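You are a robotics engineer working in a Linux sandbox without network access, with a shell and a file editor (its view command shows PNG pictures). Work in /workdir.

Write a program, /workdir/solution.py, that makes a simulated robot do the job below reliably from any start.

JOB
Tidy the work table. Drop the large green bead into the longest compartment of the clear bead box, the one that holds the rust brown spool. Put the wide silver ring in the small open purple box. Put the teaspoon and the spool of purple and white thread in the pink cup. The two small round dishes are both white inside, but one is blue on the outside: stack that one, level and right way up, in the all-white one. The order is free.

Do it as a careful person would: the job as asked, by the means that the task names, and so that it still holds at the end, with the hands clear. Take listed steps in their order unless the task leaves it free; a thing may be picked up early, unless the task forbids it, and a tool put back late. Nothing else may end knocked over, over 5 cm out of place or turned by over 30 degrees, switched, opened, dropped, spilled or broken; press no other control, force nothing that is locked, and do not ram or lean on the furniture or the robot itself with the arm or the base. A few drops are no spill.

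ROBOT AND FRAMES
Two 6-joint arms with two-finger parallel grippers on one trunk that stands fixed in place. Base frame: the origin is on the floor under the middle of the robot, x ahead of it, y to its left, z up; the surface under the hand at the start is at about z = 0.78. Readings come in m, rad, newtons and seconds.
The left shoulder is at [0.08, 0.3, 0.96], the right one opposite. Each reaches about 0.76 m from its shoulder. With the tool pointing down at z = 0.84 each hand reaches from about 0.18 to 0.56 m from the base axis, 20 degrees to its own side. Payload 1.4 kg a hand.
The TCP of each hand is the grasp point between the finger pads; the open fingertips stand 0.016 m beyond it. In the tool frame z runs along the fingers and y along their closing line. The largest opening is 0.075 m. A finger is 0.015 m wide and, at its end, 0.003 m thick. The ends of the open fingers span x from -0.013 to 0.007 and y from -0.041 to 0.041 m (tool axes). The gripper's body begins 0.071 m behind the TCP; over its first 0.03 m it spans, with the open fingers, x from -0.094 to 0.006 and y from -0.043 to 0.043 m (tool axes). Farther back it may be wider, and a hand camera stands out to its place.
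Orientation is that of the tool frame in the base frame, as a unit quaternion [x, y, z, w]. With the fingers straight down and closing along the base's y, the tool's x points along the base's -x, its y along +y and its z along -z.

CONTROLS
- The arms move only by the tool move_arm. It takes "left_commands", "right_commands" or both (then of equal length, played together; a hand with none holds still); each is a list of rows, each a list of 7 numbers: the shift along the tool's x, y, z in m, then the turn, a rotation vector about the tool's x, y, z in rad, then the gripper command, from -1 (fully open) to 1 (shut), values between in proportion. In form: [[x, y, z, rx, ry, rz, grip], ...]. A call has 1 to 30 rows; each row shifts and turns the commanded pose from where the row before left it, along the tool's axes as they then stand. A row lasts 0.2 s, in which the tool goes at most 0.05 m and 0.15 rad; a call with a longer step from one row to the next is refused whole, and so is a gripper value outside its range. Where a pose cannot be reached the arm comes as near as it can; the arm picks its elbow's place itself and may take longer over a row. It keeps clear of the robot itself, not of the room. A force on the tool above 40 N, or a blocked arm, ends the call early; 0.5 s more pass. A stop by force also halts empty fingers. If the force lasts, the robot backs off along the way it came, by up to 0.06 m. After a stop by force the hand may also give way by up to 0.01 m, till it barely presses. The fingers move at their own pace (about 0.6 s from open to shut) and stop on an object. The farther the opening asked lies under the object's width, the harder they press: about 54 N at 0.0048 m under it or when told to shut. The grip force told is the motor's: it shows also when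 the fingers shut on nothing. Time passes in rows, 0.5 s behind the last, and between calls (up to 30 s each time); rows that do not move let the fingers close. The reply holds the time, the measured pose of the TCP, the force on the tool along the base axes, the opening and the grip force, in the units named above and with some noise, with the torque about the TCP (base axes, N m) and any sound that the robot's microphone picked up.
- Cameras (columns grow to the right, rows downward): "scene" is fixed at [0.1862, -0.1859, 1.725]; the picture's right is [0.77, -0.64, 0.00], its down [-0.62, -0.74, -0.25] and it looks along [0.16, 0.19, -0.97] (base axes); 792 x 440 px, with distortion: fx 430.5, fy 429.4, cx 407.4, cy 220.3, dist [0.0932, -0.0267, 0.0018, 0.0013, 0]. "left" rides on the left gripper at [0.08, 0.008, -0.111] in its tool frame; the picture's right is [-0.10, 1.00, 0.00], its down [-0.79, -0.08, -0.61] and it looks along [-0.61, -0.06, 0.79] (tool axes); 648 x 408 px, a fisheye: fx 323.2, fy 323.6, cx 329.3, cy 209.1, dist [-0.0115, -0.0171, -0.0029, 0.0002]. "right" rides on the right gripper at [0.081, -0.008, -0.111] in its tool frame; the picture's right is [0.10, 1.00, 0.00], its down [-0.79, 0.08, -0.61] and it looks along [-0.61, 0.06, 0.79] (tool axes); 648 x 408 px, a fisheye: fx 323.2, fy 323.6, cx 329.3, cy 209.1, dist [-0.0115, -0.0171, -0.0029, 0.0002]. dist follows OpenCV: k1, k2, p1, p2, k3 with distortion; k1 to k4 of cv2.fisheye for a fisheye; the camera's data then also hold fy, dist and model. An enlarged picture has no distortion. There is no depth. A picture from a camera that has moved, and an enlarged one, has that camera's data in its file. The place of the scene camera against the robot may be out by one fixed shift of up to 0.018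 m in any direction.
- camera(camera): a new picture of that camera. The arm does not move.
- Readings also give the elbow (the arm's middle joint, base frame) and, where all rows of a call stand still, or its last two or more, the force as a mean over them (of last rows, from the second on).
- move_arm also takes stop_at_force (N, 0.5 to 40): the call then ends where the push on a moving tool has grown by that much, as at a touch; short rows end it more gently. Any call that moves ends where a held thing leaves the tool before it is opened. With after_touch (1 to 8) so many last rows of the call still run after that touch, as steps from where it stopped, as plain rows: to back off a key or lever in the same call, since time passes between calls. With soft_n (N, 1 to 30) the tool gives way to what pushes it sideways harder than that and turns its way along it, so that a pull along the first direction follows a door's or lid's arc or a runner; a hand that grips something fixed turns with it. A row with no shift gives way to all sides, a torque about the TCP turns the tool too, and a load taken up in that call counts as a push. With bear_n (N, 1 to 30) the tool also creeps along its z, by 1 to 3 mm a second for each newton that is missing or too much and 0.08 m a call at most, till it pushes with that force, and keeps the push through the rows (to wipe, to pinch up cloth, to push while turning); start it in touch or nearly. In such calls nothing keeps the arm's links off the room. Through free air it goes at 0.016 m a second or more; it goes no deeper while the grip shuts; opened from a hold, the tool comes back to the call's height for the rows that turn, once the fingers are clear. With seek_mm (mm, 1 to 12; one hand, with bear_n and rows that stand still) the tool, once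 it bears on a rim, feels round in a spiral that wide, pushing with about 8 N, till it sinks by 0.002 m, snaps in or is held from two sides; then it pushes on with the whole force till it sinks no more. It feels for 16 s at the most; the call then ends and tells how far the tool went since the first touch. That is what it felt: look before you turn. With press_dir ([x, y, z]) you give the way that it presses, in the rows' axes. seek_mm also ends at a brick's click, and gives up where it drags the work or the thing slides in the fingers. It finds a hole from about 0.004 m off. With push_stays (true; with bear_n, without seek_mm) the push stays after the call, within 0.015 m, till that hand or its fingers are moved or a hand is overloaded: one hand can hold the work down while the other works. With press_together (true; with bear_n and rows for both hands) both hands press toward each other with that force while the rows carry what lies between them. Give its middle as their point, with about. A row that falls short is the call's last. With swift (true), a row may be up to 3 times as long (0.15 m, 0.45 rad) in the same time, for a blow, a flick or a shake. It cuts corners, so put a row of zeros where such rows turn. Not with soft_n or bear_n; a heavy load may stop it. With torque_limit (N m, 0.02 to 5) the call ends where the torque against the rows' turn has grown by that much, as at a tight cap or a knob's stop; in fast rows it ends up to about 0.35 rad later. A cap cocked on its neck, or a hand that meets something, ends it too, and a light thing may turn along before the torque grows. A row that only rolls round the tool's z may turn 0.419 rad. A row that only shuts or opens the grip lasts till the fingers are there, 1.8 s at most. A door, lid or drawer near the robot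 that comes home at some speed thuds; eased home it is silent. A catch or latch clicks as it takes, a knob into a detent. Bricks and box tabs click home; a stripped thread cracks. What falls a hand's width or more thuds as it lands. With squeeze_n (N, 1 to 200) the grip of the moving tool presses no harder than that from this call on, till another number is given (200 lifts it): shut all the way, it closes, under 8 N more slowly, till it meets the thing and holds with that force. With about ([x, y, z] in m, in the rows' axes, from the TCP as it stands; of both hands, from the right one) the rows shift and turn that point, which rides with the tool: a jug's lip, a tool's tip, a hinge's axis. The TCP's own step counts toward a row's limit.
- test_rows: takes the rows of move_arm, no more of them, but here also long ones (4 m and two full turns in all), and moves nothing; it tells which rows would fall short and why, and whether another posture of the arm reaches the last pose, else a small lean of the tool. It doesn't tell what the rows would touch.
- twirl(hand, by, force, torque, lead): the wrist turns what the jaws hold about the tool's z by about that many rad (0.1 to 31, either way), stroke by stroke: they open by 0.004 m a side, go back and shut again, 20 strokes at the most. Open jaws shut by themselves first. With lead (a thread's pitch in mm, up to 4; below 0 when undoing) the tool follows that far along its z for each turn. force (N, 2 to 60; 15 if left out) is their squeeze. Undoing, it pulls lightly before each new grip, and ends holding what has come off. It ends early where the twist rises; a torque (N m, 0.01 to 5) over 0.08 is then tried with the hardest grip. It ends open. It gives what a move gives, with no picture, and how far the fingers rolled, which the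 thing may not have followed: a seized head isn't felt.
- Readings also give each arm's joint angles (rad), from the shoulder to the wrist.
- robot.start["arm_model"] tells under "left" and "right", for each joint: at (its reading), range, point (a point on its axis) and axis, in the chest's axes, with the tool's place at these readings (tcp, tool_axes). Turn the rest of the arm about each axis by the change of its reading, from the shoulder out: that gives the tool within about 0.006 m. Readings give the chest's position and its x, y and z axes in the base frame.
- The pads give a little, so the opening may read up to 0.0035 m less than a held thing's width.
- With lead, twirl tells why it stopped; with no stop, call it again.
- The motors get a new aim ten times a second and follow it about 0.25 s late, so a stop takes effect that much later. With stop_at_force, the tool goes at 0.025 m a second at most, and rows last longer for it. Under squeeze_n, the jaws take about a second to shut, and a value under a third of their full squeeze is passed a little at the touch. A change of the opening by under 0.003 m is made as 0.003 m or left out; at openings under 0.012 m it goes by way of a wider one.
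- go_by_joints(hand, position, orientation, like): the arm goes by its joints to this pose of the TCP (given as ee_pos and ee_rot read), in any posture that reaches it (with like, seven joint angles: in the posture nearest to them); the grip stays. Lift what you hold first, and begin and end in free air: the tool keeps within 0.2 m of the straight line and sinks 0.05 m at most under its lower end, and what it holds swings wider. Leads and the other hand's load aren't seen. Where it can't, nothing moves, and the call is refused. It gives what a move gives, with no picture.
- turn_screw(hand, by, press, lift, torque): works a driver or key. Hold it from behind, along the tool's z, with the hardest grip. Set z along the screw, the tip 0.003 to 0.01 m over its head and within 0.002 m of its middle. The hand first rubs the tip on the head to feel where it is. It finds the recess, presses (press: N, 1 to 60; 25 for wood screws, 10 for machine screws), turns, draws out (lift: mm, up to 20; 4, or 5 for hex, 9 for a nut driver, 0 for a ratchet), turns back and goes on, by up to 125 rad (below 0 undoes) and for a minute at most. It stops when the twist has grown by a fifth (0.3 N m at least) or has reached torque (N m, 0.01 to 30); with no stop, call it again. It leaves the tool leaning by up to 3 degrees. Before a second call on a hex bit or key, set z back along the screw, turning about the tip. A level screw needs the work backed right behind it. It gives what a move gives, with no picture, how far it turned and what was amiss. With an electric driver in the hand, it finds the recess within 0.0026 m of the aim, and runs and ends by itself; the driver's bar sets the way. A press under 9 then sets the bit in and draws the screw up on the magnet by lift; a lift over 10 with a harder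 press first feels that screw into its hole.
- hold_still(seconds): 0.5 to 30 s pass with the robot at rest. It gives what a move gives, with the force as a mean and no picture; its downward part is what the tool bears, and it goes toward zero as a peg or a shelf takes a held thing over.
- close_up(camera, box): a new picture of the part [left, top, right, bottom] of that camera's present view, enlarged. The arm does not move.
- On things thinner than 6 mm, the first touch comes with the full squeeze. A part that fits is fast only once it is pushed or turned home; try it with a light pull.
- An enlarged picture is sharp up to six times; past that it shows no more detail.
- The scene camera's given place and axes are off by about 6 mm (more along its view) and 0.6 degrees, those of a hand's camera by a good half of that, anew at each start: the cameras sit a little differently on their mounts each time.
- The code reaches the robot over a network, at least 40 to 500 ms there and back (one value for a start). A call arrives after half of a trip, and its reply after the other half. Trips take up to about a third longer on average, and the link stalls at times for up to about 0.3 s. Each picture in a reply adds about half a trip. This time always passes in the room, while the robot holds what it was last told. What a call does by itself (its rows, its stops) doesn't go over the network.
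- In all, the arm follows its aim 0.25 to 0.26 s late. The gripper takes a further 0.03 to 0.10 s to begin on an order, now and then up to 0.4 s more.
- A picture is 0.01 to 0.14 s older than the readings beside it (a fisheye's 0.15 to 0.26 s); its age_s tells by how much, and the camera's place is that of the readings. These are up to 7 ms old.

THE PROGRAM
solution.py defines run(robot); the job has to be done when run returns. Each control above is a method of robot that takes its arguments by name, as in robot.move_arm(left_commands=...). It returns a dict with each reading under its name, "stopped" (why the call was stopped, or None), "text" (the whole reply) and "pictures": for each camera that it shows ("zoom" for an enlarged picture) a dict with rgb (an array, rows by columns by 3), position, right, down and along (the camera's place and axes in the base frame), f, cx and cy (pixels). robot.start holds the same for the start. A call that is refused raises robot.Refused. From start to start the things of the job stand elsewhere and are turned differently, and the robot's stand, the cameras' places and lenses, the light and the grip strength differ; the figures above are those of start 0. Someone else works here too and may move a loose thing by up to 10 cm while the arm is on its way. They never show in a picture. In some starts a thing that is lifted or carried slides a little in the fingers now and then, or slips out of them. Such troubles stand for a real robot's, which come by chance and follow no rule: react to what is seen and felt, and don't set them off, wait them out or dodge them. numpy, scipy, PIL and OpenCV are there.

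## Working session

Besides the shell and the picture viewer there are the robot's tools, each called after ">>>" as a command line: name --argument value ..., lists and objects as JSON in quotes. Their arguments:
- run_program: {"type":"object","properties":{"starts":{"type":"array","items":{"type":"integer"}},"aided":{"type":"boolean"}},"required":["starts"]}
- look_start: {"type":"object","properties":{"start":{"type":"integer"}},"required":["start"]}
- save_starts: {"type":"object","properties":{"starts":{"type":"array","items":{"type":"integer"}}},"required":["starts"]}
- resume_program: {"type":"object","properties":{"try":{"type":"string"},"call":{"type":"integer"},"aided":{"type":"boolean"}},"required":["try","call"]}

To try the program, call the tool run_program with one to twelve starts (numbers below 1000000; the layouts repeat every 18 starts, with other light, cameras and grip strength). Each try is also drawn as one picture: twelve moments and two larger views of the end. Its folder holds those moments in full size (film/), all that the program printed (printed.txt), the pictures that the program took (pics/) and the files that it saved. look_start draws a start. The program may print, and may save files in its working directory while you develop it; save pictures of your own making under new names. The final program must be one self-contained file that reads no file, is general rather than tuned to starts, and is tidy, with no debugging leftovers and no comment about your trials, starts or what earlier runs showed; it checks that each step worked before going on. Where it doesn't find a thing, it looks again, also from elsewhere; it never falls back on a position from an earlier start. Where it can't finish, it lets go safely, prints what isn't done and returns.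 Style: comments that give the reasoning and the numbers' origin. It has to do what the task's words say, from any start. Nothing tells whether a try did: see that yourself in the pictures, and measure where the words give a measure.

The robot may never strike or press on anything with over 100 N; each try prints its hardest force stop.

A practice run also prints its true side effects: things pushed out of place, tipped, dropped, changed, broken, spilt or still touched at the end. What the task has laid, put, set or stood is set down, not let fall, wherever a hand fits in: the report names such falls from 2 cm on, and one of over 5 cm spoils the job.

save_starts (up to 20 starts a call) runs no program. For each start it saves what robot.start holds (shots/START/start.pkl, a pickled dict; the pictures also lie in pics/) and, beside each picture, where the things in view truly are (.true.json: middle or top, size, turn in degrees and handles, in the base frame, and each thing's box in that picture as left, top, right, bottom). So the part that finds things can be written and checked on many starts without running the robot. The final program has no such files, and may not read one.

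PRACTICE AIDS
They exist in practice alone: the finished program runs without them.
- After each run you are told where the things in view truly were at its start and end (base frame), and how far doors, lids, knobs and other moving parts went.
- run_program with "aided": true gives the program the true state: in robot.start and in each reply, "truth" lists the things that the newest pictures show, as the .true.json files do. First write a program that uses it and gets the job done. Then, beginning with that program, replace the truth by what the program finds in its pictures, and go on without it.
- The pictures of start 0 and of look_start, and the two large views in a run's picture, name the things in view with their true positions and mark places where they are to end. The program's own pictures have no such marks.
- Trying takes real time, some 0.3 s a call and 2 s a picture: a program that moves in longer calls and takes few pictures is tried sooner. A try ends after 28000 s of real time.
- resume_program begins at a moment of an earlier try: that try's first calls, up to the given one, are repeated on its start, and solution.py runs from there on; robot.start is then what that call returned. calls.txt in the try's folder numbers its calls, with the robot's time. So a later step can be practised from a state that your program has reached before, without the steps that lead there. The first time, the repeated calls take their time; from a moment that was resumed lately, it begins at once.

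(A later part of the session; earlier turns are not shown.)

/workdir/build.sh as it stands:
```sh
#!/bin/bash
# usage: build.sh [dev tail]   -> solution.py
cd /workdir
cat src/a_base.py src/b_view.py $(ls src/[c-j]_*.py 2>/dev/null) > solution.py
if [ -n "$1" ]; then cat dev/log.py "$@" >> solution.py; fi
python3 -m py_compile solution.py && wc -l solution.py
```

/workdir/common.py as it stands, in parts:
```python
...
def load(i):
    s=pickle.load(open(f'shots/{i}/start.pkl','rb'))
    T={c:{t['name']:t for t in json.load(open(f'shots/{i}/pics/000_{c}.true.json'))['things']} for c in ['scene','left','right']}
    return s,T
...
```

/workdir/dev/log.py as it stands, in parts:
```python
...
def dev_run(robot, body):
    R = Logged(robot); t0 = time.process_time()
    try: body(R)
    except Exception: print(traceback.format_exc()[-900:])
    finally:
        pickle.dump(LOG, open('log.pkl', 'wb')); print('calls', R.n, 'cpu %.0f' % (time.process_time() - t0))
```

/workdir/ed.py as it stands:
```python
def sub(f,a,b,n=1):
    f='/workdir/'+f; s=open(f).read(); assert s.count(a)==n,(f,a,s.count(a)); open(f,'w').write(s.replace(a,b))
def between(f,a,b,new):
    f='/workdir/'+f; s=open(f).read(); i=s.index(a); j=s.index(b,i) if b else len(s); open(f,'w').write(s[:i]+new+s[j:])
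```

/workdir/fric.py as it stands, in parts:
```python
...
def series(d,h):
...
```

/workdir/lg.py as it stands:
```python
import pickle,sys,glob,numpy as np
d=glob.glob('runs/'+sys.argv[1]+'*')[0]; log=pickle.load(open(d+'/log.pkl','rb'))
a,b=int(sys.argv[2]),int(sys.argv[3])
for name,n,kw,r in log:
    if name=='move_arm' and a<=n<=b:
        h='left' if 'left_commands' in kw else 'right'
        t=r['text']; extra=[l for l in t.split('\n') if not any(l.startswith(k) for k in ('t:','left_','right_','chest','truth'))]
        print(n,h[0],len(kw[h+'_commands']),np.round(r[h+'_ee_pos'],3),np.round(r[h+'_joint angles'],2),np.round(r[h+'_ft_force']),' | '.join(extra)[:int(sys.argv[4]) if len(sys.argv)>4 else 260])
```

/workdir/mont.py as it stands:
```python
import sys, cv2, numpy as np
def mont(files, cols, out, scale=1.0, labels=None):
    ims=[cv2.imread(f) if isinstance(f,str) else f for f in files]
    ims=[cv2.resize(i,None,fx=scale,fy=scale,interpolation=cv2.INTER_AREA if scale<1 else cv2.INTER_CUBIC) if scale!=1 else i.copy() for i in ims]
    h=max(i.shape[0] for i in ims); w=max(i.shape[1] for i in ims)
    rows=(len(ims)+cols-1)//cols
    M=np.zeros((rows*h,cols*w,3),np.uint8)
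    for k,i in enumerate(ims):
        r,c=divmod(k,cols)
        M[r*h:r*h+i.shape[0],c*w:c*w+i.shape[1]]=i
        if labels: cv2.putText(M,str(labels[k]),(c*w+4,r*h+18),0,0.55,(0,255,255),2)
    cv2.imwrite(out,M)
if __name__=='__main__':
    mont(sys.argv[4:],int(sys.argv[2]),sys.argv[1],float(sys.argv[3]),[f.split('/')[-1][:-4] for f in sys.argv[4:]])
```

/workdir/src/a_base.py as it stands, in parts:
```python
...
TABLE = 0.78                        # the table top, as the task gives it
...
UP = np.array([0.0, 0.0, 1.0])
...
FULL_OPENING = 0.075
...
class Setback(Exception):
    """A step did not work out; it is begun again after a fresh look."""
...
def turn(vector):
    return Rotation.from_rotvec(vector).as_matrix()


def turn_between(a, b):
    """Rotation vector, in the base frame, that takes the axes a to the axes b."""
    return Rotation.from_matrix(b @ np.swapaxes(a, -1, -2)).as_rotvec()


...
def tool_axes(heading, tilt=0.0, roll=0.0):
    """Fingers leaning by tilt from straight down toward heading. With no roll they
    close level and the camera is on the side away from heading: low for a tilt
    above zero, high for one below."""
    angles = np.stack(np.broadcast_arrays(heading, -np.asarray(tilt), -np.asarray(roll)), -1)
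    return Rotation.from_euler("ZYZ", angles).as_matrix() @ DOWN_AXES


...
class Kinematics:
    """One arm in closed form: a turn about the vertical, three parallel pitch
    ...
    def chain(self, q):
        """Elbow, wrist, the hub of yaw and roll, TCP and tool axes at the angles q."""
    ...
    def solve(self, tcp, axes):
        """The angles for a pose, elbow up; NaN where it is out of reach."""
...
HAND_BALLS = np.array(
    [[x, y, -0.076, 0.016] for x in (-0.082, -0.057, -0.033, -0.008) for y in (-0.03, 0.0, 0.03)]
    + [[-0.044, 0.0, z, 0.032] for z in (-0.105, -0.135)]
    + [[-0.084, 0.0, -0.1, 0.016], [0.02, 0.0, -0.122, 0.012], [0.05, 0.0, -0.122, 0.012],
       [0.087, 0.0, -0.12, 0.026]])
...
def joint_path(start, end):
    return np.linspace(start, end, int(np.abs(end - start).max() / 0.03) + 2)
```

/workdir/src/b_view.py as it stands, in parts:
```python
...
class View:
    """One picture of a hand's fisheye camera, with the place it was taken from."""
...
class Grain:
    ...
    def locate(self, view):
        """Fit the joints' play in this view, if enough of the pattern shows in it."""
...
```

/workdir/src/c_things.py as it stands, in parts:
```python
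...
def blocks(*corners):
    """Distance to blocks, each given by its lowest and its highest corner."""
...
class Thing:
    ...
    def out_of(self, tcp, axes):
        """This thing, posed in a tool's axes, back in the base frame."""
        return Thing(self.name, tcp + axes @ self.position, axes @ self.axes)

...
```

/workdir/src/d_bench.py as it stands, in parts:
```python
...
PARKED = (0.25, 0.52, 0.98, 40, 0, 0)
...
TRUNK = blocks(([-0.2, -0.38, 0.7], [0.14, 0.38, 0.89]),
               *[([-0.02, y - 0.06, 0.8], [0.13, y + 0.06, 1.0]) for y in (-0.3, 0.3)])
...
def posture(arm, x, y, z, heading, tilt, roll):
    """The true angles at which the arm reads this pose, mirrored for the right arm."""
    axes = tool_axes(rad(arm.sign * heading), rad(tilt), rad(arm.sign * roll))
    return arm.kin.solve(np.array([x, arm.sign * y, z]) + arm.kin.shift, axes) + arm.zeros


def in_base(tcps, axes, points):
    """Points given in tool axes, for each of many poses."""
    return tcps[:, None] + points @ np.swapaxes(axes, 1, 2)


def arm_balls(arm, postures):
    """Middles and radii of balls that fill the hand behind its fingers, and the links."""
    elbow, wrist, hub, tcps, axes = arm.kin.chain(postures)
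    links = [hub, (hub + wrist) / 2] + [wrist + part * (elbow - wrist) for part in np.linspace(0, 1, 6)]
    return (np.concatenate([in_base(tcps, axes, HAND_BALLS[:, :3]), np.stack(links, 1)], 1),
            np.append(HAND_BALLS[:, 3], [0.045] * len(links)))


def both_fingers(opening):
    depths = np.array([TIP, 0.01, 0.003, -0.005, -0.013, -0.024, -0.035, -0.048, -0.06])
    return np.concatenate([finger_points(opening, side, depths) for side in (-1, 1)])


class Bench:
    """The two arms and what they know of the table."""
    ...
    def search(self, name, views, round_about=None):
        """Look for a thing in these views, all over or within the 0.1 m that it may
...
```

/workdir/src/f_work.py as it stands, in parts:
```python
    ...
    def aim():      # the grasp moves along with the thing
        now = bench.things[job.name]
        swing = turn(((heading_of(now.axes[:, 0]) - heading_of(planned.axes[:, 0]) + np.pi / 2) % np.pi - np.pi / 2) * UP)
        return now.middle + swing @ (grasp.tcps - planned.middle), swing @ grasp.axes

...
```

View /workdir/v/s.png

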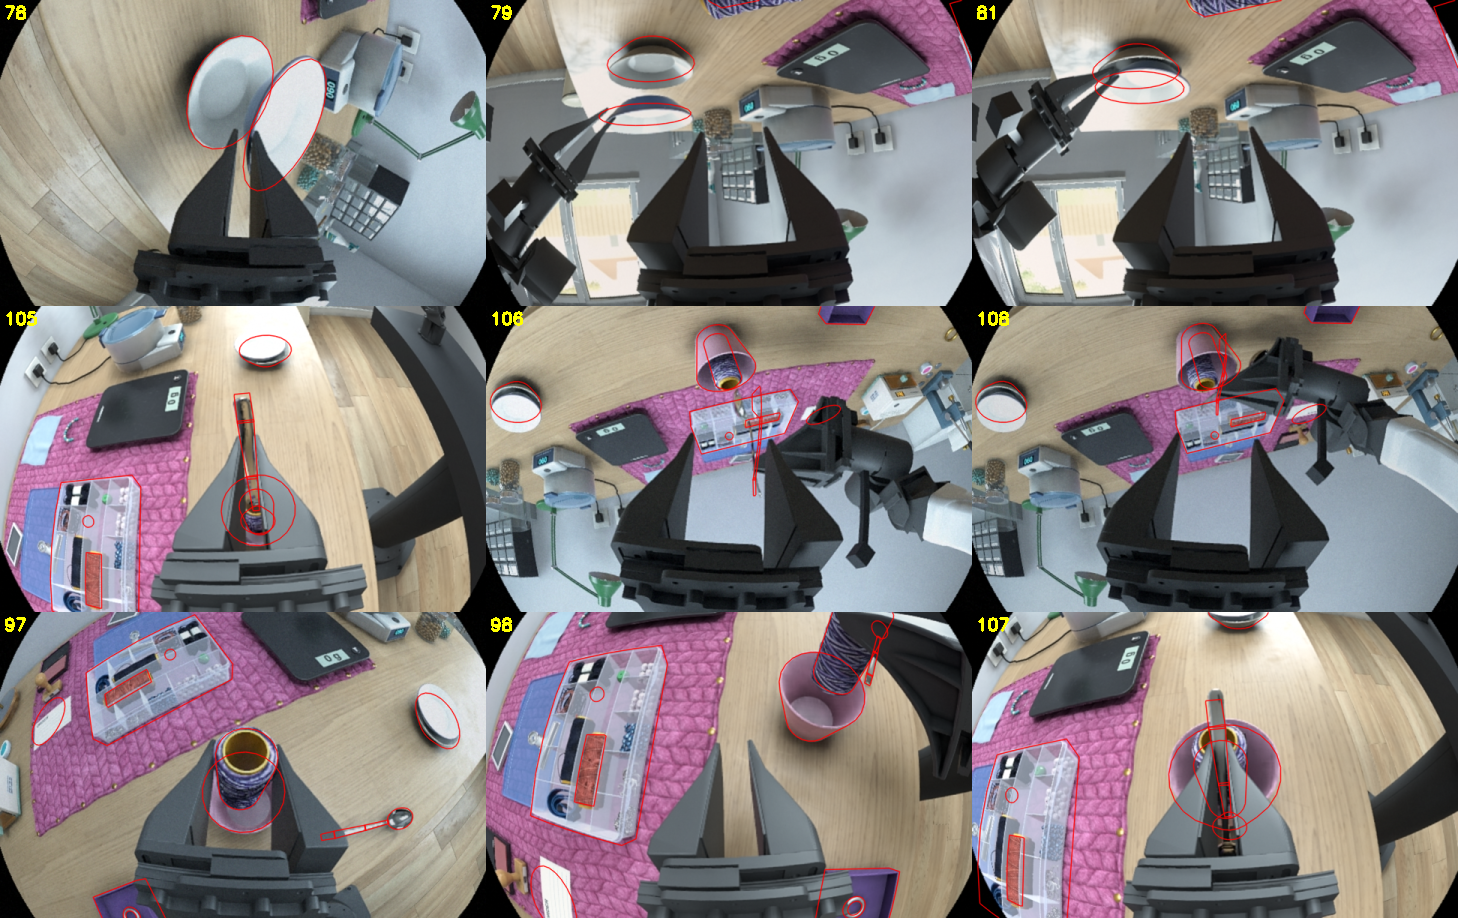

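```bash
cd /workdir && cat > fric2.py <<'E'
exec(open('fric.py').read().split("if __name__")[0])
np.set_printoptions(precision=1,suppress=True,linewidth=160)
for run in ('009_start0','010_start2','010_start7','010_start12','010_start16'):
  for h in ('left','right'):
    kin,S,st=series('runs/'+run,h); rows=[[] for _ in range(6)]
    for p,s in zip(S,S[1:]):
        if s['gf']>10 and s['op']<0.012 and h=='right': continue
        path=np.vstack([p['qc'],s['path']]); e,w,hub,tcp,ax=kin.chain(s['qm'])
        sh=kin.base; r=lambda a,b:np.hypot(*(a-kin.base)[:2])-np.hypot(*(b-kin.base)[:2])
        hand=(tcp+hub)/2
        tau=[0,0.5*r(e,sh)+0.8*r(w,sh)+r(hand,sh),0.8*r(w,e)+r(hand,e),r(hand,w),0,0]
        for j in range(6):
            x=path[:,j]; d=np.diff(x); d=d[np.abs(d)>1e-4]
            if not len(d): continue
            sg=np.sign(d[-1]); k=len(d)
            while k>0 and np.sign(d[k-1])==sg: k-=1
            if abs(d[k:].sum())>0.05: rows[j].append((sg,tau[j],1000*(s['qc'][j]-s['qm'][j])))
    out=[]
    for j in range(6):
        a=np.array(rows[j]); s_,t,y=a.T
        if j in(1,2,3):
            t0={1:0.8,2:0.5,3:0.08}[j]; A=np.c_[np.ones_like(s_),s_,(t-t0)/t0,s_*(t-t0)/t0]
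        else: A=np.c_[np.ones_like(s_),s_]
        c=np.linalg.lstsq(A,y,rcond=None)[0]; out.append('%s/%.1f'%(c,np.std(y-A@c)))
    print(run[-3:],h[0],len(rows[1]),' '.join(out))
E
python3 fric2.py 2>&1 | grep -v -E "^short|^stopped"
```

```text
rt0 l 51 [-1.9  3.5]/2.9 [-8.4 12.5 -9.9 11.8]/5.5 [  7.5   4.4  27.2 -21.8]/8.5 [-9.1  7.1 -9.5  2.5]/7.6 [1.1 5. ]/2.6 [-0.5  8. ]/3.8
rt0 r 31 [-0.5  4. ]/2.7 [-2.7 11.7 -7.7  4.5]/5.2 [ -1.2   4.5  26.4 -11.2]/8.3 [ 1.4  4.3 -3.1  0.4]/6.2 [0.4 6.1]/3.9 [-0.1  5.5]/2.1
rt2 l 79 [0.6 4.9]/3.5 [-6.8 10.9 -2.1  8.4]/5.1 [ 6.7  5.1 13.1 -5.5]/9.9 [-5.3  6.9 -4.5  1.7]/7.0 [-0.9  5.8]/3.0 [0.5 5.7]/3.8
rt2 r 56 [1.2 3.2]/2.5 [-2.   8.7 13.3  7.7]/6.1 [ -5.4   5.3 -23.4 -11.3]/11.0 [ 2.8 11.   3.2  3.7]/8.0 [0.6 5.9]/3.3 [1.9 5.2]/3.5
rt7 l 93 [-0.2  2.5]/2.1 [-2.5 11.5 -4.  11.9]/4.1 [-6.1  7.2 -4.4 16.1]/7.7 [9.4 8.6 2.3 3.7]/6.0 [-1.4  5.6]/2.3 [0.2 5. ]/3.1
rt7 r 79 [-0.6  3.6]/3.0 [-8.1  8.9 11.2 18.3]/6.8 [  4.1   4.9  54.9 -30.1]/8.4 [ 3.7  7.1 -2.6 10.5]/4.2 [1.8 6.4]/3.6 [3.9 5.8]/4.8
t12 l 25 [-0.5  1.2]/2.5 [-5.3 12.7 -3.7  4.4]/6.8 [  2.8   5.2  14.4 -26.4]/10.9 [-1.2  6.9 -1.8  3.3]/6.9 [-0.1  7.3]/2.1 [-2.3  4. ]/3.3
t12 r 14 [-1.6  3.2]/2.9 [ 1.1 14.7 10.6 11.7]/3.2 [ -6.8  10.8 -12.4  13.5]/5.5 [3.7 5.7 0.7 1.6]/3.8 [-1.1  5.9]/1.7 [-1.2  4.3]/3.7
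t16 l 43 [-4.8  4.1]/4.9 [-1.3 10.6 -0.2 14.1]/5.7 [-1.1  2.4 -0.3 -1.5]/9.6 [-3.4  2.6 -3.2 -1.6]/6.0 [-1.  5.]/1.8 [0.3 5.6]/4.0
t16 r 26 [-0.9  3.3]/2.8 [-2.1 11.7 -5.2 11.2]/4.1 [-1.3  6.1 -2.1 -0.3]/6.8 [-1.   6.9 -0.3  1.2]/5.6 [0.5 5.3]/2.9 [-1.7  5.3]/3.1
```

```bash
cd /workdir && cp -r src src_v1 && cat > /tmp/e1.py <<'E'
exec(open('/workdir/ed.py').read())
between('src/a_base.py','class Arm:','def straight_path(arm, start','''# How far each joint trails its command while it turns, measured on slow moves; the
# shoulder's figure is for each metre of reach, since its friction grows with its load.
TRAILING = np.array([0.0035, 0.029, 0.006, 0.006, 0.0055, 0.005])


class Arm:
    """One arm. Poses given to it and read from it are true ones: the readings
    with the joints' zero errors taken out."""

    def __init__(self, robot, name, readings):
        self.robot, self.name, self.readings = robot, name, readings
        self.sign = 1 if name == "left" else -1
        self.kin = Kinematics(robot.start["arm_model"][name],
                              np.array(robot.start["chest position"]), self.sign)
        self.offsets = np.zeros(6)  # true angles less read angles, on the whole
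        self.play = np.zeros(6)     # what bending and backlash add to that just now
        self.grain = None           # the map of the table that tells the play
        self.mount = np.zeros(6)    # the camera's turn and shift on its mount, tool axes
        self.wood = None            # the table's colour in this hand's camera
        self.aim = self.read_angles  # where the joints are meant to be, as read
        self.sag = np.zeros(6)      # by how much the command has to lead them, friction apart
        self.command = self.kin.pose(self.aim)
        self.asked_opening = FULL_OPENING
        self.held = None            # the thing in the fingers, posed in tool axes
        self.taken_at = None        # the pose in which it was taken
        self.way_out = None         # while the hand is down among things: the TCP to come back to

    @property
    def zeros(self):
        return self.offsets + self.play

    @property
    def read_angles(self):
        return np.array(self.readings[self.name + "_joint angles"])[Kinematics.JOINTS]

    @property
    def angles(self):
        return self.read_angles + self.zeros

    @property
    def intended(self):
        return self.aim + self.zeros

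    @property
    def pose(self):
        return self.kin.pose(self.angles)

    @property
    def miss(self):
        """From the TCP to where it is meant to be."""
        return self.kin.pose(self.intended)[0] - self.pose[0]

    @property
    def opening(self):
        return self.readings[self.name + "_opening"]

    def carried(self):
        return self.held.out_of(*self.pose)

    def slack(self, q):
        return np.minimum(self.kin.slack(q), self.kin.slack(q - self.zeros))

    def commands(self, rows):
        grip = float(np.clip(1 - 2 * self.asked_opening / FULL_OPENING, -1, 1))
        return {self.name + "_commands": [[*map(float, row), grip] for row in rows]}

    def send(self, rows, **options):
        """Play rows; a stop or a row that falls short is a setback."""
        for first in range(0, len(rows), 30):
            reply = self.robot.move_arm(**self.commands(rows[first:first + 30]), **options)
            self.readings.update(reply)
            if reply["stopped"] or "out of reach" in reply["text"]:
                self.aim = self.read_angles     # the robot goes on from where the arm is
                self.command = self.kin.pose(self.aim)
                raise Setback(f"the {self.name} arm was stopped: {reply['stopped'] or 'out of reach'}")

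    def rows(self, postures, speed):
        """Rows that lead the commanded pose through these postures, as read, at about speed (m/s)."""
        # A row lasts 0.2 s and may turn by 0.15 rad; slow moves turn slowly too.
        reach, swing = 0.2 * speed, min(0.14, speed) if speed < 0.25 else speed
        tcps, axes = (np.concatenate([now[None], later]) for now, later in zip(self.command, self.kin.pose(postures)))
        shifts, turns = np.diff(tcps, axis=0), turn_between(axes[:-1], axes[1:])
        cost = np.maximum(np.linalg.norm(shifts, axis=1) / reach, np.linalg.norm(turns, axis=1) / swing)
        marks = np.concatenate([[0], np.cumsum(cost + 1e-9)])
        steps = np.ones(int(np.ceil(marks[-1])) + (marks[-1] > 2))
        if marks[-1] > 2:           # half steps at both ends keep the soft arm from swinging
            steps[[0, -1]] = 0.5
        rows, (tcp, frame) = [], self.command
        for at in np.interp(np.cumsum(steps) / steps.sum() * marks[-1], marks, np.arange(len(marks))):
            k = min(int(at), len(shifts) - 1)
            new_tcp, new_frame = tcps[k] + (at - k) * shifts[k], turn((at - k) * turns[k]) @ axes[k]
            rows.append([*(new_tcp - tcp) @ frame, *turn_between(frame, new_frame) @ frame])
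            tcp, frame = new_tcp, new_frame
        return rows

    def follow(self, path, speed=0.2, push=0.03):
        """Go through a row of true postures. The command leads each joint by its sag, and by
        its friction the way it has to turn. What is then missing is added to the sag, but
        push at most, since each millimetre of it presses a newton on anything in the way."""
        path = path - self.zeros
        last_leg = path[-1] - (self.read_angles if len(path) < 12 else path[-10])
        friction = TRAILING * [1, np.hypot(*(self.kin.pose(path[-1])[0] - self.kin.base)[:2]), 1, 1, 1, 1]
        trail = friction * np.clip(last_leg / 0.004, -1, 1)
        rows = self.rows(path + self.sag + trail, speed)
        self.aim, self.command = path[-1], self.kin.pose(path[-1] + self.sag + trail)
        # The still row lets the arm arrive before it is read or a picture is taken.
        self.send(rows + [[0] * 6])
        missing = self.aim - self.read_angles
        # A joint that was not asked to turn tells of its sag only if friction cannot explain the miss.
        unexplained = missing + trail - np.clip(missing + trail, -friction, friction)
        change = 0.8 * np.where(np.abs(last_leg) > 0.004, missing, unexplained)
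        size = np.linalg.norm(self.kin.pose(self.aim + change)[0] - self.kin.pose(self.aim)[0])
        self.sag = self.sag + change * min(1, push / (size + 1e-9))

    def straight_path(self, tcp, axes):
        """True postures along the straight line from the present aim to a pose."""
        return straight_path(self, self.kin.pose(self.intended), (tcp, axes))

    def slide(self, tcp, axes=None, speed=0.06, tolerance=np.inf, push=0.008):
        """Go straight to a nearby pose, and press on twice or thrice if the TCP is not yet within tolerance."""
        path = self.straight_path(tcp, self.kin.pose(self.intended)[1] if axes is None else axes)
        if self.slack(path[1:]).min() < -0.03:
            raise Setback(f"the {self.name} arm cannot reach along its way")
        self.follow(path, speed, push)
        for _ in range(3):
            if np.linalg.norm(self.miss) > tolerance:
                self.follow(path[-1:], 0.06, push)

    def come_out(self):
        if self.way_out is not None:
            self.slide(self.way_out)
            self.way_out = None

    def set_opening(self, opening, squeeze=200):
        self.asked_opening = opening
        self.send([[0] * 6], squeeze_n=squeeze)

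    def look(self):
        view = View(self, self.robot.camera(camera=self.name)["pictures"][self.name])
        if self.grain is not None:
            self.grain.locate(view)
            self.play = view.play
        return view


''')
E
python3 /tmp/e1.py
cat > dev/m1.py <<'E'
def mm(v): return '(' + ' '.join('%.1f' % (1000 * x) for x in v) + ')'
def body(R):
    B = Bench(R); rng = np.random.default_rng(1); out = open('trace.txt', 'w'); res = []
    arm = B.arms[1]
    r = R.test_rows(**arm.commands([[0, 0, -0.05, 0, 0, 0]])); print(list(r.keys())[:8], r['text'][:400])
    r = R.test_rows(**arm.commands([[0, 0, -0.05, 0, 0, 0], [0.3, 0, 0, 0, 0, 0]])); print(r['text'][:600])
    for a in B.arms:
        tcp, axes = a.pose; a.follow(a.straight_path(np.array([tcp[0], tcp[1], 0.98]), axes), 0.15)
        a.follow(joint_path(a.intended, posture(a, *PARKED)))
    n = 0
    while n < 36:
        arm = B.arms[n // 18]
        tcp = np.array([rng.uniform(0.28, 0.72), arm.sign * rng.uniform(-0.05, 0.3), 0.93])
        axes = tool_axes(rng.uniform(-3, 3), rng.uniform(-0.5, 1.1), rng.choice([0, 0, 1.57]))
        come = 0.06 * UP if n % 2 else -0.05 * axes[:, 2]
        q = arm.kin.solve(tcp + np.array([0 * come, come]), np.array([axes, axes]))
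        if arm.slack(q).min() < 0.15 or arm_balls(arm, q)[0][..., 2].min() < 0.93 or arm_balls(arm, q)[0][:, :17, 0].min() < 0.22: continue
        n += 1; e = []
        try:
            arm.follow(joint_path(arm.intended, posture(arm, *PARKED)))
            arm.follow(joint_path(arm.intended, q[1])); e.append(arm.miss)
            for part in (0.7, 0.4, 0.15, 0):
                arm.slide(tcp + part * come, speed=0.05); e.append(arm.miss)
            for _ in range(2):
                arm.follow(arm.intended[None], 0.06); e.append(arm.miss)
            arm.slide(tcp + [0.003, -0.002, 0]); e.append(arm.miss)
            arm.slide(tcp + 0.3 * come); e.append(arm.miss)
            arm.slide(tcp + come); e.append(arm.miss)
        except Setback as s: print(s); continue
        res.append(e); print(tcp.round(2), *map(mm, e), file=out, flush=True)
        if n == 18: arm.follow(joint_path(arm.intended, posture(arm, *PARKED)))
    res = np.linalg.norm(res, axis=2) * 1000
    print('median', np.median(res, 0).round(1), '\n90%', np.percentile(res, 90, axis=0).round(1), '\nmax', res.max(0).round(1))
def run(robot): dev_run(robot, body)
E
./build.sh dev/m1.py
```

```text
1812 solution.py
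```

>>> run_program --starts '[7]' --aided true

```text
start 7: the program ran to its end; ended at 744 s after 403 calls; force stops 0; side effects: none; picture: runs/011_start7/film.png
truly, at the start (base frame, m): large green ceramic bead middle [0.592, 0.144, 0.787], turned 160.0 degrees; long cell of the bead box top [0.76, 0.2, 0.786], turned -90.0 degrees; wide silver ring middle [0.515, 0.29, 0.783], turned 28.0 degrees; flat bracelet box middle [0.5, 0.206, 0.793], turned 108.0 degrees; bead spoon middle [0.364, 0.226, 0.787], turned 94.0 degrees; weighing cup middle [0.423, 0.039, 0.818], turned 104.0 degrees; spool of purple and white waxed thread middle [0.537, -0.048, 0.799], turned -37.0 degrees; dish for finished pieces middle [0.758, -0.085, 0.814], turned -90.0 degrees; trinket dish middle [0.497, -0.232, 0.792], turned 66.0 degrees; start key of the ultrasonic cleaner middle [0.683, -0.29, 0.831], slid to -0.0 (shut 0.0, open 0.002); lid middle [0.665, -0.44, 0.874], turned -90.0 degrees; jar of wooden beads middle [0.665, -0.44, 0.829], turned -90.0 degrees; bead scale tare button middle [0.654, -0.14, 0.803], slid to -0.0 (shut 0.0, open 0.002); silver flower link middle [0.709, 0.299, 0.789], turned -114.0 degrees; silver flower link middle [0.708, 0.285, 0.787], turned -48.0 degrees; silver flower link middle [0.711, 0.307, 0.787], turned -10.0 degrees
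truly, at the end (base frame, m): large green ceramic bead middle [0.592, 0.144, 0.787], turned 160.0 degrees; long cell of the bead box top [0.76, 0.2, 0.786], turned -90.0 degrees; wide silver ring middle [0.515, 0.29, 0.783], turned 28.0 degrees; flat bracelet box middle [0.5, 0.206, 0.793], turned 108.0 degrees; bead spoon middle [0.364, 0.226, 0.787], turned 94.0 degrees; weighing cup middle [0.423, 0.039, 0.818], turned 104.0 degrees; spool of purple and white waxed thread middle [0.537, -0.048, 0.799], turned -37.0 degrees; dish for finished pieces middle [0.758, -0.085, 0.814], turned -90.0 degrees; trinket dish middle [0.497, -0.232, 0.792], turned 66.0 degrees; bead scale tare button middle [0.654, -0.14, 0.803], slid to -0.0 (shut 0.0, open 0.002); start key of the ultrasonic cleaner middle [0.683, -0.29, 0.831], slid to -0.0 (shut 0.0, open 0.002); lid middle [0.665, -0.44, 0.874], turned -90.0 degrees; jar of wooden beads middle [0.665, -0.44, 0.829], turned -90.0 degrees; lid of the ultrasonic cleaner middle [0.779, -0.29, 0.89], turned to -0.0 degrees (shut 0.0, open 102.0); ultrasonic cleaner middle [0.766, -0.29, 0.833], turned -90.0 degrees; bead scale middle [0.74, -0.085, 0.793], turned -90.0 degrees
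truly, parts that move: start key of the ultrasonic cleaner slides from 0 (shut) to 2 (open) mm: -0 at the start, -0 to -0 on the way, -0 at the end; bead scale tare button slides from 0 (shut) to 2 (open) mm: -0 at the start, -0 to -0 on the way, -0 at the end; lid of the ultrasonic cleaner turns from 0 (shut) to 102 (open) degrees: -0 at the start, -0 to -0 on the way, -0 at the end
['stopped', 'text', 'every row is in reach', 'truth', 'pictures'] every row is in reach
right hand would fall short: row 2 (row 2: the arm would meet the robot's body; short by 0.081 m and 0.0 rad; no clear posture reaches the last pose from here)
median [2.  1.4 1.2 1.  1.  1.2 1.  1.8 1.7 1.2] 
90% [3.4 2.6 2.  1.9 2.3 2.2 2.6 3.  3.2 2.4] 
max [ 4.9  6.1  3.5  3.8  6.   6.2  5.   5.6  6.3 12.6]
calls 403 cpu 2
```

```bash
cd /workdir && python3 - <<'E'
import re
for l in open('runs/011_start7/trace.txt'):
    v=[list(map(float,x.split())) for x in re.findall(r'\((.*?)\)',l)]
    if max(sum(c*c for c in e)**.5 for e in v)>4.5: print(l,end='')
E
cat > dev/m2.py <<'E'
def body(R):
    B = Bench(R); rng = np.random.default_rng(2); data = []
    for a in B.arms:
        tcp, axes = a.pose; a.follow(a.straight_path(np.array([tcp[0], tcp[1], 0.98]), axes), 0.15)
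    a = B.arms[0]; a.follow(joint_path(a.intended, posture(a, *PARKED)))
    arm = B.arms[1]; arm.follow(joint_path(arm.intended, posture(arm, 0.42, 0.2, 1.03, 0, 20, 0)))
    t0 = time.time()
    while len(data) < 900:
        tcp = np.array([rng.uniform(0.15, 0.42), rng.uniform(-0.55, 0.2), rng.uniform(0.79, 0.98)])
        axes = tool_axes(rng.uniform(-3.2, 3.2), rng.uniform(-0.7, 1.2), rng.choice([0, 0, rng.uniform(-3, 3)]))
        q = arm.kin.solve(tcp, axes)
        if arm.slack(q) < 0.1: continue
        balls, radii = arm_balls(arm, q[None])
        if (balls[0, :, 2] - radii).min() < TABLE: continue
        room = min((TRUNK(balls) - radii)[0, :len(HAND_BALLS)].min(), TRUNK(in_base(*arm.kin.pose(q[None]), both_fingers(0.075))).min())
        if not -0.02 < room < 0.09: continue
        mid = q.copy(); mid[1:4] = arm.aim[1:4]
        path = np.concatenate([joint_path(arm.aim, mid), joint_path(mid, q)])
        path = path[np.linspace(0, len(path) - 1, 30).astype(int)]
        rows, (p, f) = [], arm.command
        for p2, f2 in zip(*arm.kin.pose(path)):
            rows.append([*(p2 - p) @ f, *turn_between(f, f2) @ f]); p, f = p2, f2
        try: r = R._r.test_rows(**arm.commands(rows))
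        except R.Refused as e: print(e); continue
        data.append((path, r['text']))
    pickle.dump((data, R.start['arm_model'], R.start['chest position']), open('self.pkl', 'wb')); print(time.time() - t0)
    # a null move by joints
    arm.command = arm.kin.pose(arm.read_angles)
    r = R.go_by_joints(hand='right', position=[float(x) for x in arm.readings['right_ee_pos']], orientation=[float(x) for x in arm.readings['right_ee_rot']], like=[float(x) for x in arm.readings['right_joint angles']])
    print(arm.readings['t'], arm.readings['right_ee_pos'], r['t'], r['right_ee_pos'], r['text'][:200])
def run(robot): dev_run(robot, body)
E
./build.sh dev/m2.py
```

```text
[0.47 0.24 0.93] (1.2 1.6 -0.5) (0.3 -1.0 -0.4) (0.4 0.2 -0.6) (-0.4 0.2 0.2) (0.5 -0.7 0.9) (-0.2 0.5 -1.7) (-0.5 -0.3 -1.3) (2.3 0.3 4.2) (-0.6 0.1 -1.9) (1.0 -0.5 1.3)
[0.6  0.18 0.93] (0.1 2.9 0.8) (0.4 -1.2 2.3) (0.6 -1.4 0.6) (-1.1 0.3 -1.1) (-0.1 -0.9 0.9) (-0.4 -0.9 -2.0) (-1.8 0.5 -3.4) (1.3 -0.6 1.2) (-2.7 1.2 -5.6) (-0.4 0.5 1.1)
[ 0.4  -0.04  0.93] (-1.3 1.3 0.5) (-0.7 -1.0 0.7) (-0.4 -0.3 -1.2) (-0.3 -1.2 3.6) (-0.9 0.6 -4.8) (-0.4 -1.1 -0.1) (0.1 0.9 0.4) (0.5 -1.8 1.4) (-0.8 0.5 -2.6) (0.3 -1.1 -0.1)
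[ 0.42 -0.19  0.93] (-0.8 0.2 -1.6) (2.2 -1.1 5.6) (1.3 0.6 1.5) (-0.4 0.4 -0.6) (1.0 -0.5 0.7) (-1.2 0.1 -2.5) (-0.6 -0.8 -1.3) (0.8 -0.5 2.0) (-2.0 -0.4 -5.9) (-0.9 0.5 -0.9)
[ 0.4  -0.18  0.93] (-1.8 -4.6 -0.5) (-0.2 0.3 -0.8) (0.2 -1.0 0.2) (-0.0 -0.0 -0.6) (0.2 -1.0 0.2) (0.2 -0.0 0.4) (0.5 0.1 0.9) (1.4 0.8 1.3) (-0.5 0.1 0.0) (-0.3 0.3 0.3)
[ 0.71 -0.16  0.93] (-0.8 -2.7 2.7) (-0.7 1.2 0.0) (0.2 -0.8 0.5) (-0.1 0.9 -2.4) (-1.5 -0.3 -5.9) (-2.1 2.1 -5.4) (-1.7 0.3 -4.7) (-0.4 -0.0 -5.6) (-0.9 -0.7 1.1) (4.4 0.4 11.8)
1809 solution.py
```

>>> run_program --starts '[7]' --aided true

```text
start 7: the program ran to its end; ended at 215 s after 905 calls; force stops 0; side effects: none; picture: runs/012_start7/film.png
truly, at the start (base frame, m): large green ceramic bead middle [0.592, 0.144, 0.787], turned 160.0 degrees; long cell of the bead box top [0.76, 0.2, 0.786], turned -90.0 degrees; wide silver ring middle [0.515, 0.29, 0.783], turned 28.0 degrees; flat bracelet box middle [0.5, 0.206, 0.793], turned 108.0 degrees; bead spoon middle [0.364, 0.226, 0.787], turned 94.0 degrees; weighing cup middle [0.423, 0.039, 0.818], turned 104.0 degrees; spool of purple and white waxed thread middle [0.537, -0.048, 0.799], turned -37.0 degrees; dish for finished pieces middle [0.758, -0.085, 0.814], turned -90.0 degrees; trinket dish middle [0.497, -0.232, 0.792], turned 66.0 degrees; start key of the ultrasonic cleaner middle [0.683, -0.29, 0.831], slid to -0.0 (shut 0.0, open 0.002); lid middle [0.665, -0.44, 0.874], turned -90.0 degrees; jar of wooden beads middle [0.665, -0.44, 0.829], turned -90.0 degrees; bead scale tare button middle [0.654, -0.14, 0.803], slid to -0.0 (shut 0.0, open 0.002); silver flower link middle [0.709, 0.299, 0.789], turned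 -114.0 degrees; silver flower link middle [0.708, 0.285, 0.787], turned -48.0 degrees; silver flower link middle [0.711, 0.307, 0.787], turned -10.0 degrees
truly, at the end (base frame, m): large green ceramic bead middle [0.592, 0.144, 0.787], turned 160.0 degrees; long cell of the bead box top [0.76, 0.2, 0.786], turned -90.0 degrees; wide silver ring middle [0.515, 0.29, 0.783], turned 28.0 degrees; flat bracelet box middle [0.5, 0.206, 0.793], turned 108.0 degrees; bead spoon middle [0.364, 0.226, 0.787], turned 94.0 degrees; weighing cup middle [0.423, 0.039, 0.818], turned 104.0 degrees; spool of purple and white waxed thread middle [0.537, -0.048, 0.799], turned -37.0 degrees; dish for finished pieces middle [0.758, -0.085, 0.814], turned -90.0 degrees; trinket dish middle [0.497, -0.232, 0.792], turned 66.0 degrees; bead scale tare button middle [0.654, -0.14, 0.803], slid to -0.0 (shut 0.0, open 0.002); start key of the ultrasonic cleaner middle [0.683, -0.29, 0.831], slid to -0.0 (shut 0.0, open 0.002); lid middle [0.665, -0.44, 0.874], turned -90.0 degrees; lid of the ultrasonic cleaner middle [0.779, -0.29, 0.89], turned to -0.0 degrees (shut 0.0, open 102.0); jar of wooden beads middle [0.665, -0.44, 0.829], turned -90.0 degrees; ultrasonic cleaner middle [0.766, -0.29, 0.833], turned -90.0 degrees; bead scale middle [0.74, -0.085, 0.793], turned -90.0 degrees
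truly, parts that move: start key of the ultrasonic cleaner slides from 0 (shut) to 2 (open) mm: -0 at the start, -0 to -0 on the way, -0 at the end; bead scale tare button slides from 0 (shut) to 2 (open) mm: -0 at the start, -0 to -0 on the way, -0 at the end; lid of the ultrasonic cleaner turns from 0 (shut) to 102 (open) degrees: -0 at the start, -0 to -0 on the way, -0 at the end
371.27813959121704
8.2 [0.4206, -0.1977, 1.0291] 214.6 [0.4202, -0.1982, 1.0306] t: 214.6
left_ee_pos: [0.2497, 0.5199, 0.9803]
left_ee_rot: [-0.342, 0.94, 0.0, 0.003]
left_ft_force: [0.0, 1.3, -1.3]
left_torque: [-0.01, 0.01, 0.0]
left_opening: 0.075
left_grip_force: 0.1
left_joi
calls 5 cpu 5
```

```bash
cd /workdir && cat > self1.py <<'E'
exec(open('off.py').read())
import re,collections
data,model,chest=pickle.load(open('runs/012_start7/self.pkl','rb'))
class A: kin=Kinematics(model['right'],np.array(chest),-1)
kin=A.kin; X=[]; why=collections.Counter()
for path,t in data:
    m=re.search(r'\(row (\d+): ([^;]*);',t)
    if m:
        k=int(m[1])-1; why[m[2]]+=1
        if 'body' in m[2]:
            X.append((path[k],1)); 
            if k: X.append((path[k-1],0))
    else: X.append((path[-1],0))
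print(why,len(X))
Q=np.array([x[0] for x in X]); y=np.array([x[1] for x in X])
balls,radii=arm_balls(A,Q); tcp,ax=kin.pose(Q)
room=(TRUNK(balls)-radii)[:,:len(HAND_BALLS)].min(1); fing=TRUNK(in_base(tcp,ax,both_fingers(.075))).min(1); r=np.minimum(room,fing)
for lo in np.arange(-.02,.12,.01):
    s=(r>=lo)&(r<lo+.01); print('%.2f'%lo,s.sum(),y[s].sum())
if __name__=='__main__':
  for k in np.flatnonzero((y==1)&(r>.04))[:25]: print(tcp[k].round(2),Q[k].round(2),'%.3f'%r[k],np.argmin((TRUNK(balls)-radii)[k,:17]))
E
python3 self1.py
```

```text
Counter({"the arm would meet the robot's body": 119, 'the arm would meet the other arm': 1}) 1018
-0.02 42 19
-0.01 77 27
0.00 100 31
0.01 109 20
0.02 107 12
0.03 93 2
0.04 105 4
0.05 112 2
0.06 80 0
0.07 79 0
0.08 110 0
0.09 0 0
0.10 0 0
0.11 0 0
[0.13 0.09 1.08] [ 1.69  0.26  1.33  1.22  2.08 -1.05] 0.137 0
[0.13 0.1  1.08] [ 1.69  0.26  1.33  1.22  2.06 -1.34] 0.124 0
[ 0.19 -0.44  0.82] [-1.03  0.65  1.98  1.12  1.41  0.41] 0.047 9
[ 0.18 -0.48  0.81] [-0.76  0.05  2.53  0.57  1.59 -1.55] 0.041 8
[ 0.26 -0.45  0.81] [-1.1   0.18  2.6   0.3   1.12  1.71] 0.049 3
[ 0.21 -0.46  0.82] [-0.98  0.09  2.43  0.61  1.59  0.95] 0.051 9
[ 0.26 -0.47  0.81] [-0.9  -0.04  2.73  0.12  1.48  1.83] 0.054 3
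[ 0.17 -0.49  0.86] [-1.77  0.74  2.18  1.22  0.74  1.12] 0.047 0
```

```bash
cd /workdir && cat > self2.py <<'E'
exec(open('self1.py').read().split("for lo in")[0])
keep=tcp[:,2]<1.05; tcp,ax,y,balls,Q=tcp[keep],ax[keep],y[keep],balls[keep],Q[keep]
F=in_base(tcp,ax,both_fingers(.075)); best=[]
for ry in (0,.05,.06,.07):
  rail=in_base(tcp,ax,np.array([[x,s*ry,-.085] for x in(-.07,-.04,-.015) for s in(-1,1)]))
  for X_ in (.13,.14,.15,.16,.17):
    for Y in (.36,.38,.40,.42,.44):
      for Z in (.86,.88,.90,.92):
        T=blocks(([-.2,-Y,.7],[X_,Y,Z]),*[([-0.02, yy - 0.06, 0.8], [0.13, yy + 0.06, 1.0]) for yy in (-0.3, 0.3)])
        r=np.min([(T(balls)-radii)[:,:17].min(1),T(F).min(1),T(rail).min(1)-.012],0)
        o=np.sort(r[y==1]); th=o[int(len(o)*.95)]
        best.append(((r[y==0]<th).sum(),round(th,3),ry,X_,Y,Z))
for b in sorted(best)[:8]: print(b)
print([b for b in sorted(best) if b[2]==0][:3], (y==0).sum())
E
python3 self2.py
```

```text
Counter({"the arm would meet the robot's body": 119, 'the arm would meet the other arm': 1}) 1018
(np.int64(92), np.float64(0.015), 0.05, 0.15, 0.42, 0.86)
(np.int64(100), np.float64(0.015), 0.06, 0.15, 0.42, 0.86)
(np.int64(104), np.float64(0.015), 0, 0.15, 0.44, 0.86)
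(np.int64(109), np.float64(0.015), 0.05, 0.15, 0.44, 0.86)
(np.int64(109), np.float64(0.022), 0, 0.14, 0.42, 0.86)
(np.int64(109), np.float64(0.022), 0.05, 0.14, 0.42, 0.86)
(np.int64(114), np.float64(0.015), 0.07, 0.15, 0.42, 0.86)
(np.int64(117), np.float64(0.015), 0.06, 0.15, 0.44, 0.86)
[(np.int64(104), np.float64(0.015), 0, 0.15, 0.44, 0.86), (np.int64(109), np.float64(0.022), 0, 0.14, 0.42, 0.86), (np.int64(128), np.float64(0.022), 0, 0.14, 0.44, 0.86)] 897
```

```bash
cd /workdir && python3 lg.py 010_start12 208 278 150 | grep -E "^[0-9]+ l" | cut -c1-240
```

```text
209 l 8 [0.303 0.293 0.986] [0.02 0.06 0.   1.74 1.35 1.56 0.02] [ 1.  1. -1.] left joints allow a turn about the tool's z of: [2.094, -2.094]
211 l 9 [0.571 0.164 1.021] [0.27 0.68 0.   0.83 1.02 1.62 0.08] [-7.  2. -4.] left joints allow a turn about the tool's z of: [2.094, -1.92]
213 l 6 [0.469 0.096 0.993] [0.47 0.59 0.   1.   1.19 1.59 0.04] [ 2. -2.  1.] left hand out of reach, approached as far as the arm can: row 5 (row 5: the arm would meet the other arm; short by 0.006 m and 0.017 rad) | left joint
215 l 12 [0.44  0.135 0.971] [ 0.36  0.52  0.    1.19  1.35  1.2  -1.35] [ 5. -2.  2.] left joints allow a turn about the tool's z of: [0.175, -3.491]
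217 l 12 [0.429 0.135 0.974] [ 0.38  0.5   0.    1.2   1.36  1.22 -1.25] [ 6. -0.  2.] left hand out of reach, approached as far as the arm can: row 2 (row 2: the arm would meet the other arm; short by 0.013 m and 0.105 rad) | left joint
219 l 13 [0.488 0.114 0.978] [ 0.37  0.76  0.    0.77  1.45  1.22 -1.15] [-12.   2.  -6.] left hand out of reach, approached as far as the arm can: row 2 (row 2: joint 4 at its end (1 is at the shoulder); short by 0.017 m and 0.035 rad) | l
220 l 15 [0.481 0.098 0.981] [ 0.39  0.77  0.    0.74  1.44  1.19 -1.  ] [ 2. -1.  0.] left hand out of reach, approached as far as the arm can: row 2 (row 2: joint 4 at its end (1 is at the shoulder); short by 0.011 m and 0.07 rad) | le
222 l 6 [0.48  0.098 0.98 ] [ 0.39  0.77  0.    0.74  1.44  1.19 -1.  ] [-1.  1. -1.] left hand out of reach, approached as far as the arm can: row 1 (row 1: joint 4 at its end (1 is at the shoulder); short by 0.01 m and 0.052 rad) | le
224 l 2 [0.48  0.098 0.98 ] [ 0.39  0.77  0.    0.74  1.44  1.19 -1.  ] [-1.  1. -1.] left joints allow a turn about the tool's z of: [1.047, 0.0]
226 l 20 [0.569 0.234 0.887] [ 0.03  0.55  0.    1.64  0.52  1.05 -2.03] [-2. -0.  1.] left hand out of reach, approached as far as the arm can: row 9 (row 9: joint 6 at its end (1 is at the shoulder); short by 0.023 m and 0.14 rad) | le
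228 l 9 [0.516 0.198 0.885] [ 0.08  0.42  0.    1.83  0.49  0.96 -2.03] [ 8. -0. -0.] left hand out of reach, approached as far as the arm can: row 3 (row 3: joint 6 at its end (1 is at the shoulder); short by 0.042 m and 0.105 rad) | l
230 l 6 [0.514 0.198 0.882] [ 0.09  0.42  0.    1.85  0.48  0.96 -2.03] [ 6.  0. -0.] left hand out of reach, approached as far as the arm can: row 1 (row 1: joint 6 at its end (1 is at the shoulder); short by 0.013 m and 0.035 rad) | l
232 l 12 [0.514 0.197 0.882] [ 0.09  0.42  0.    1.85  0.48  0.96 -2.03] [ 2. -0.  0.] left hand out of reach, approached as far as the arm can: row 1 (row 1: joint 6 at its end (1 is at the shoulder); short by 0.005 m and 0.07 rad) | le
234 l 12 [0.397 0.223 0.81 ] [ 0.2   0.19  0.    2.48 -0.16  1.38 -0.58] [3. 2. 2.] left joints allow a turn about the tool's z of: [1.396, -2.793]
236 l 13 [0.587 0.529 0.849] [-0.59  1.39  0.    0.23  1.14  0.83 -0.31] [  1. -10.  19.] left hand out of reach, approached as far as the arm can: row 12 (row 12: the arm can't take that pose from this posture; short by 0.015 m and 0.035 r
264 l 8 [0.479 0.373 0.809] [-0.29  0.5   0.    1.98  0.16  1.12 -0.61] [4. 3. 1.] left joints allow a turn about the tool's z of: [1.396, -2.793]
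266 l 9 [0.599 0.174 0.994] [ 0.12  0.38  0.    1.79 -0.22  1.13 -0.22] [-2.  0. -1.] left joints allow a turn about the tool's z of: [1.745, -2.269]
268 l 6 [0.502 0.14  0.917] [ 0.27  0.24  0.    2.1  -0.13  1.25 -0.47] [ 4.  0. -1.] left joints allow a turn about the tool's z of: [1.571, -2.618]
270 l 12 [0.503 0.181 0.888] [ 0.14  0.36  0.    1.91  0.44  1.   -2.02] [-7. -1. -1.] left joints allow a turn about the tool's z of: [0.0, -4.189]
272 l 12 [0.399 0.213 0.82 ] [ 0.24  0.15  0.    2.52 -0.22  1.41 -0.58] [3. 0. 2.] left joints allow a turn about the tool's z of: [1.396, -2.793]
274 l 13 [0.59  0.555 0.832] [-0.61  1.35  0.    0.36  1.    0.89 -0.36] [-2. -9. 12.] left joints allow a turn about the tool's z of: [1.745, 0.0]
275 l 1 [0.579 0.551 0.806] [-0.62  1.4   0.    0.37  1.01  0.87 -0.35] [-3. -9.  8.] left joints allow a turn about the tool's z of: [1.745, 0.0]
276 l 20 [0.564 0.502 0.777] [-0.54  1.1   0.    1.05  0.63  0.9  -0.56] [6. 4. 2.] left joints allow a turn about the tool's z of: [1.396, -2.618] | stops so far: 1, the hardest at 40 N | stopped in row 6 (left hand): the force on th
277 l 13 [0.249 0.521 0.978] [-0.84  0.23  0.    1.58  1.33  1.57 -0.14] [-3. -2. -2.] left joints allow a turn about the tool's z of: [1.92, -2.269] | stops so far: 1, the hardest at 40 N
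278 l 13 [0.266 0.111 0.879] [0.48 0.12 0.   2.15 0.81 1.37 1.09] [ 5. -2. -0.] left joints allow a turn about the tool's z of: [3.316, -0.873] | stops so far: 1, the hardest at 40 N
```

View /workdir/runs/011_start7/film/01_68s.png

```text
The path /workdir/runs/011_start7/film/01_68s.png does not exist. Please provide a valid path.
```

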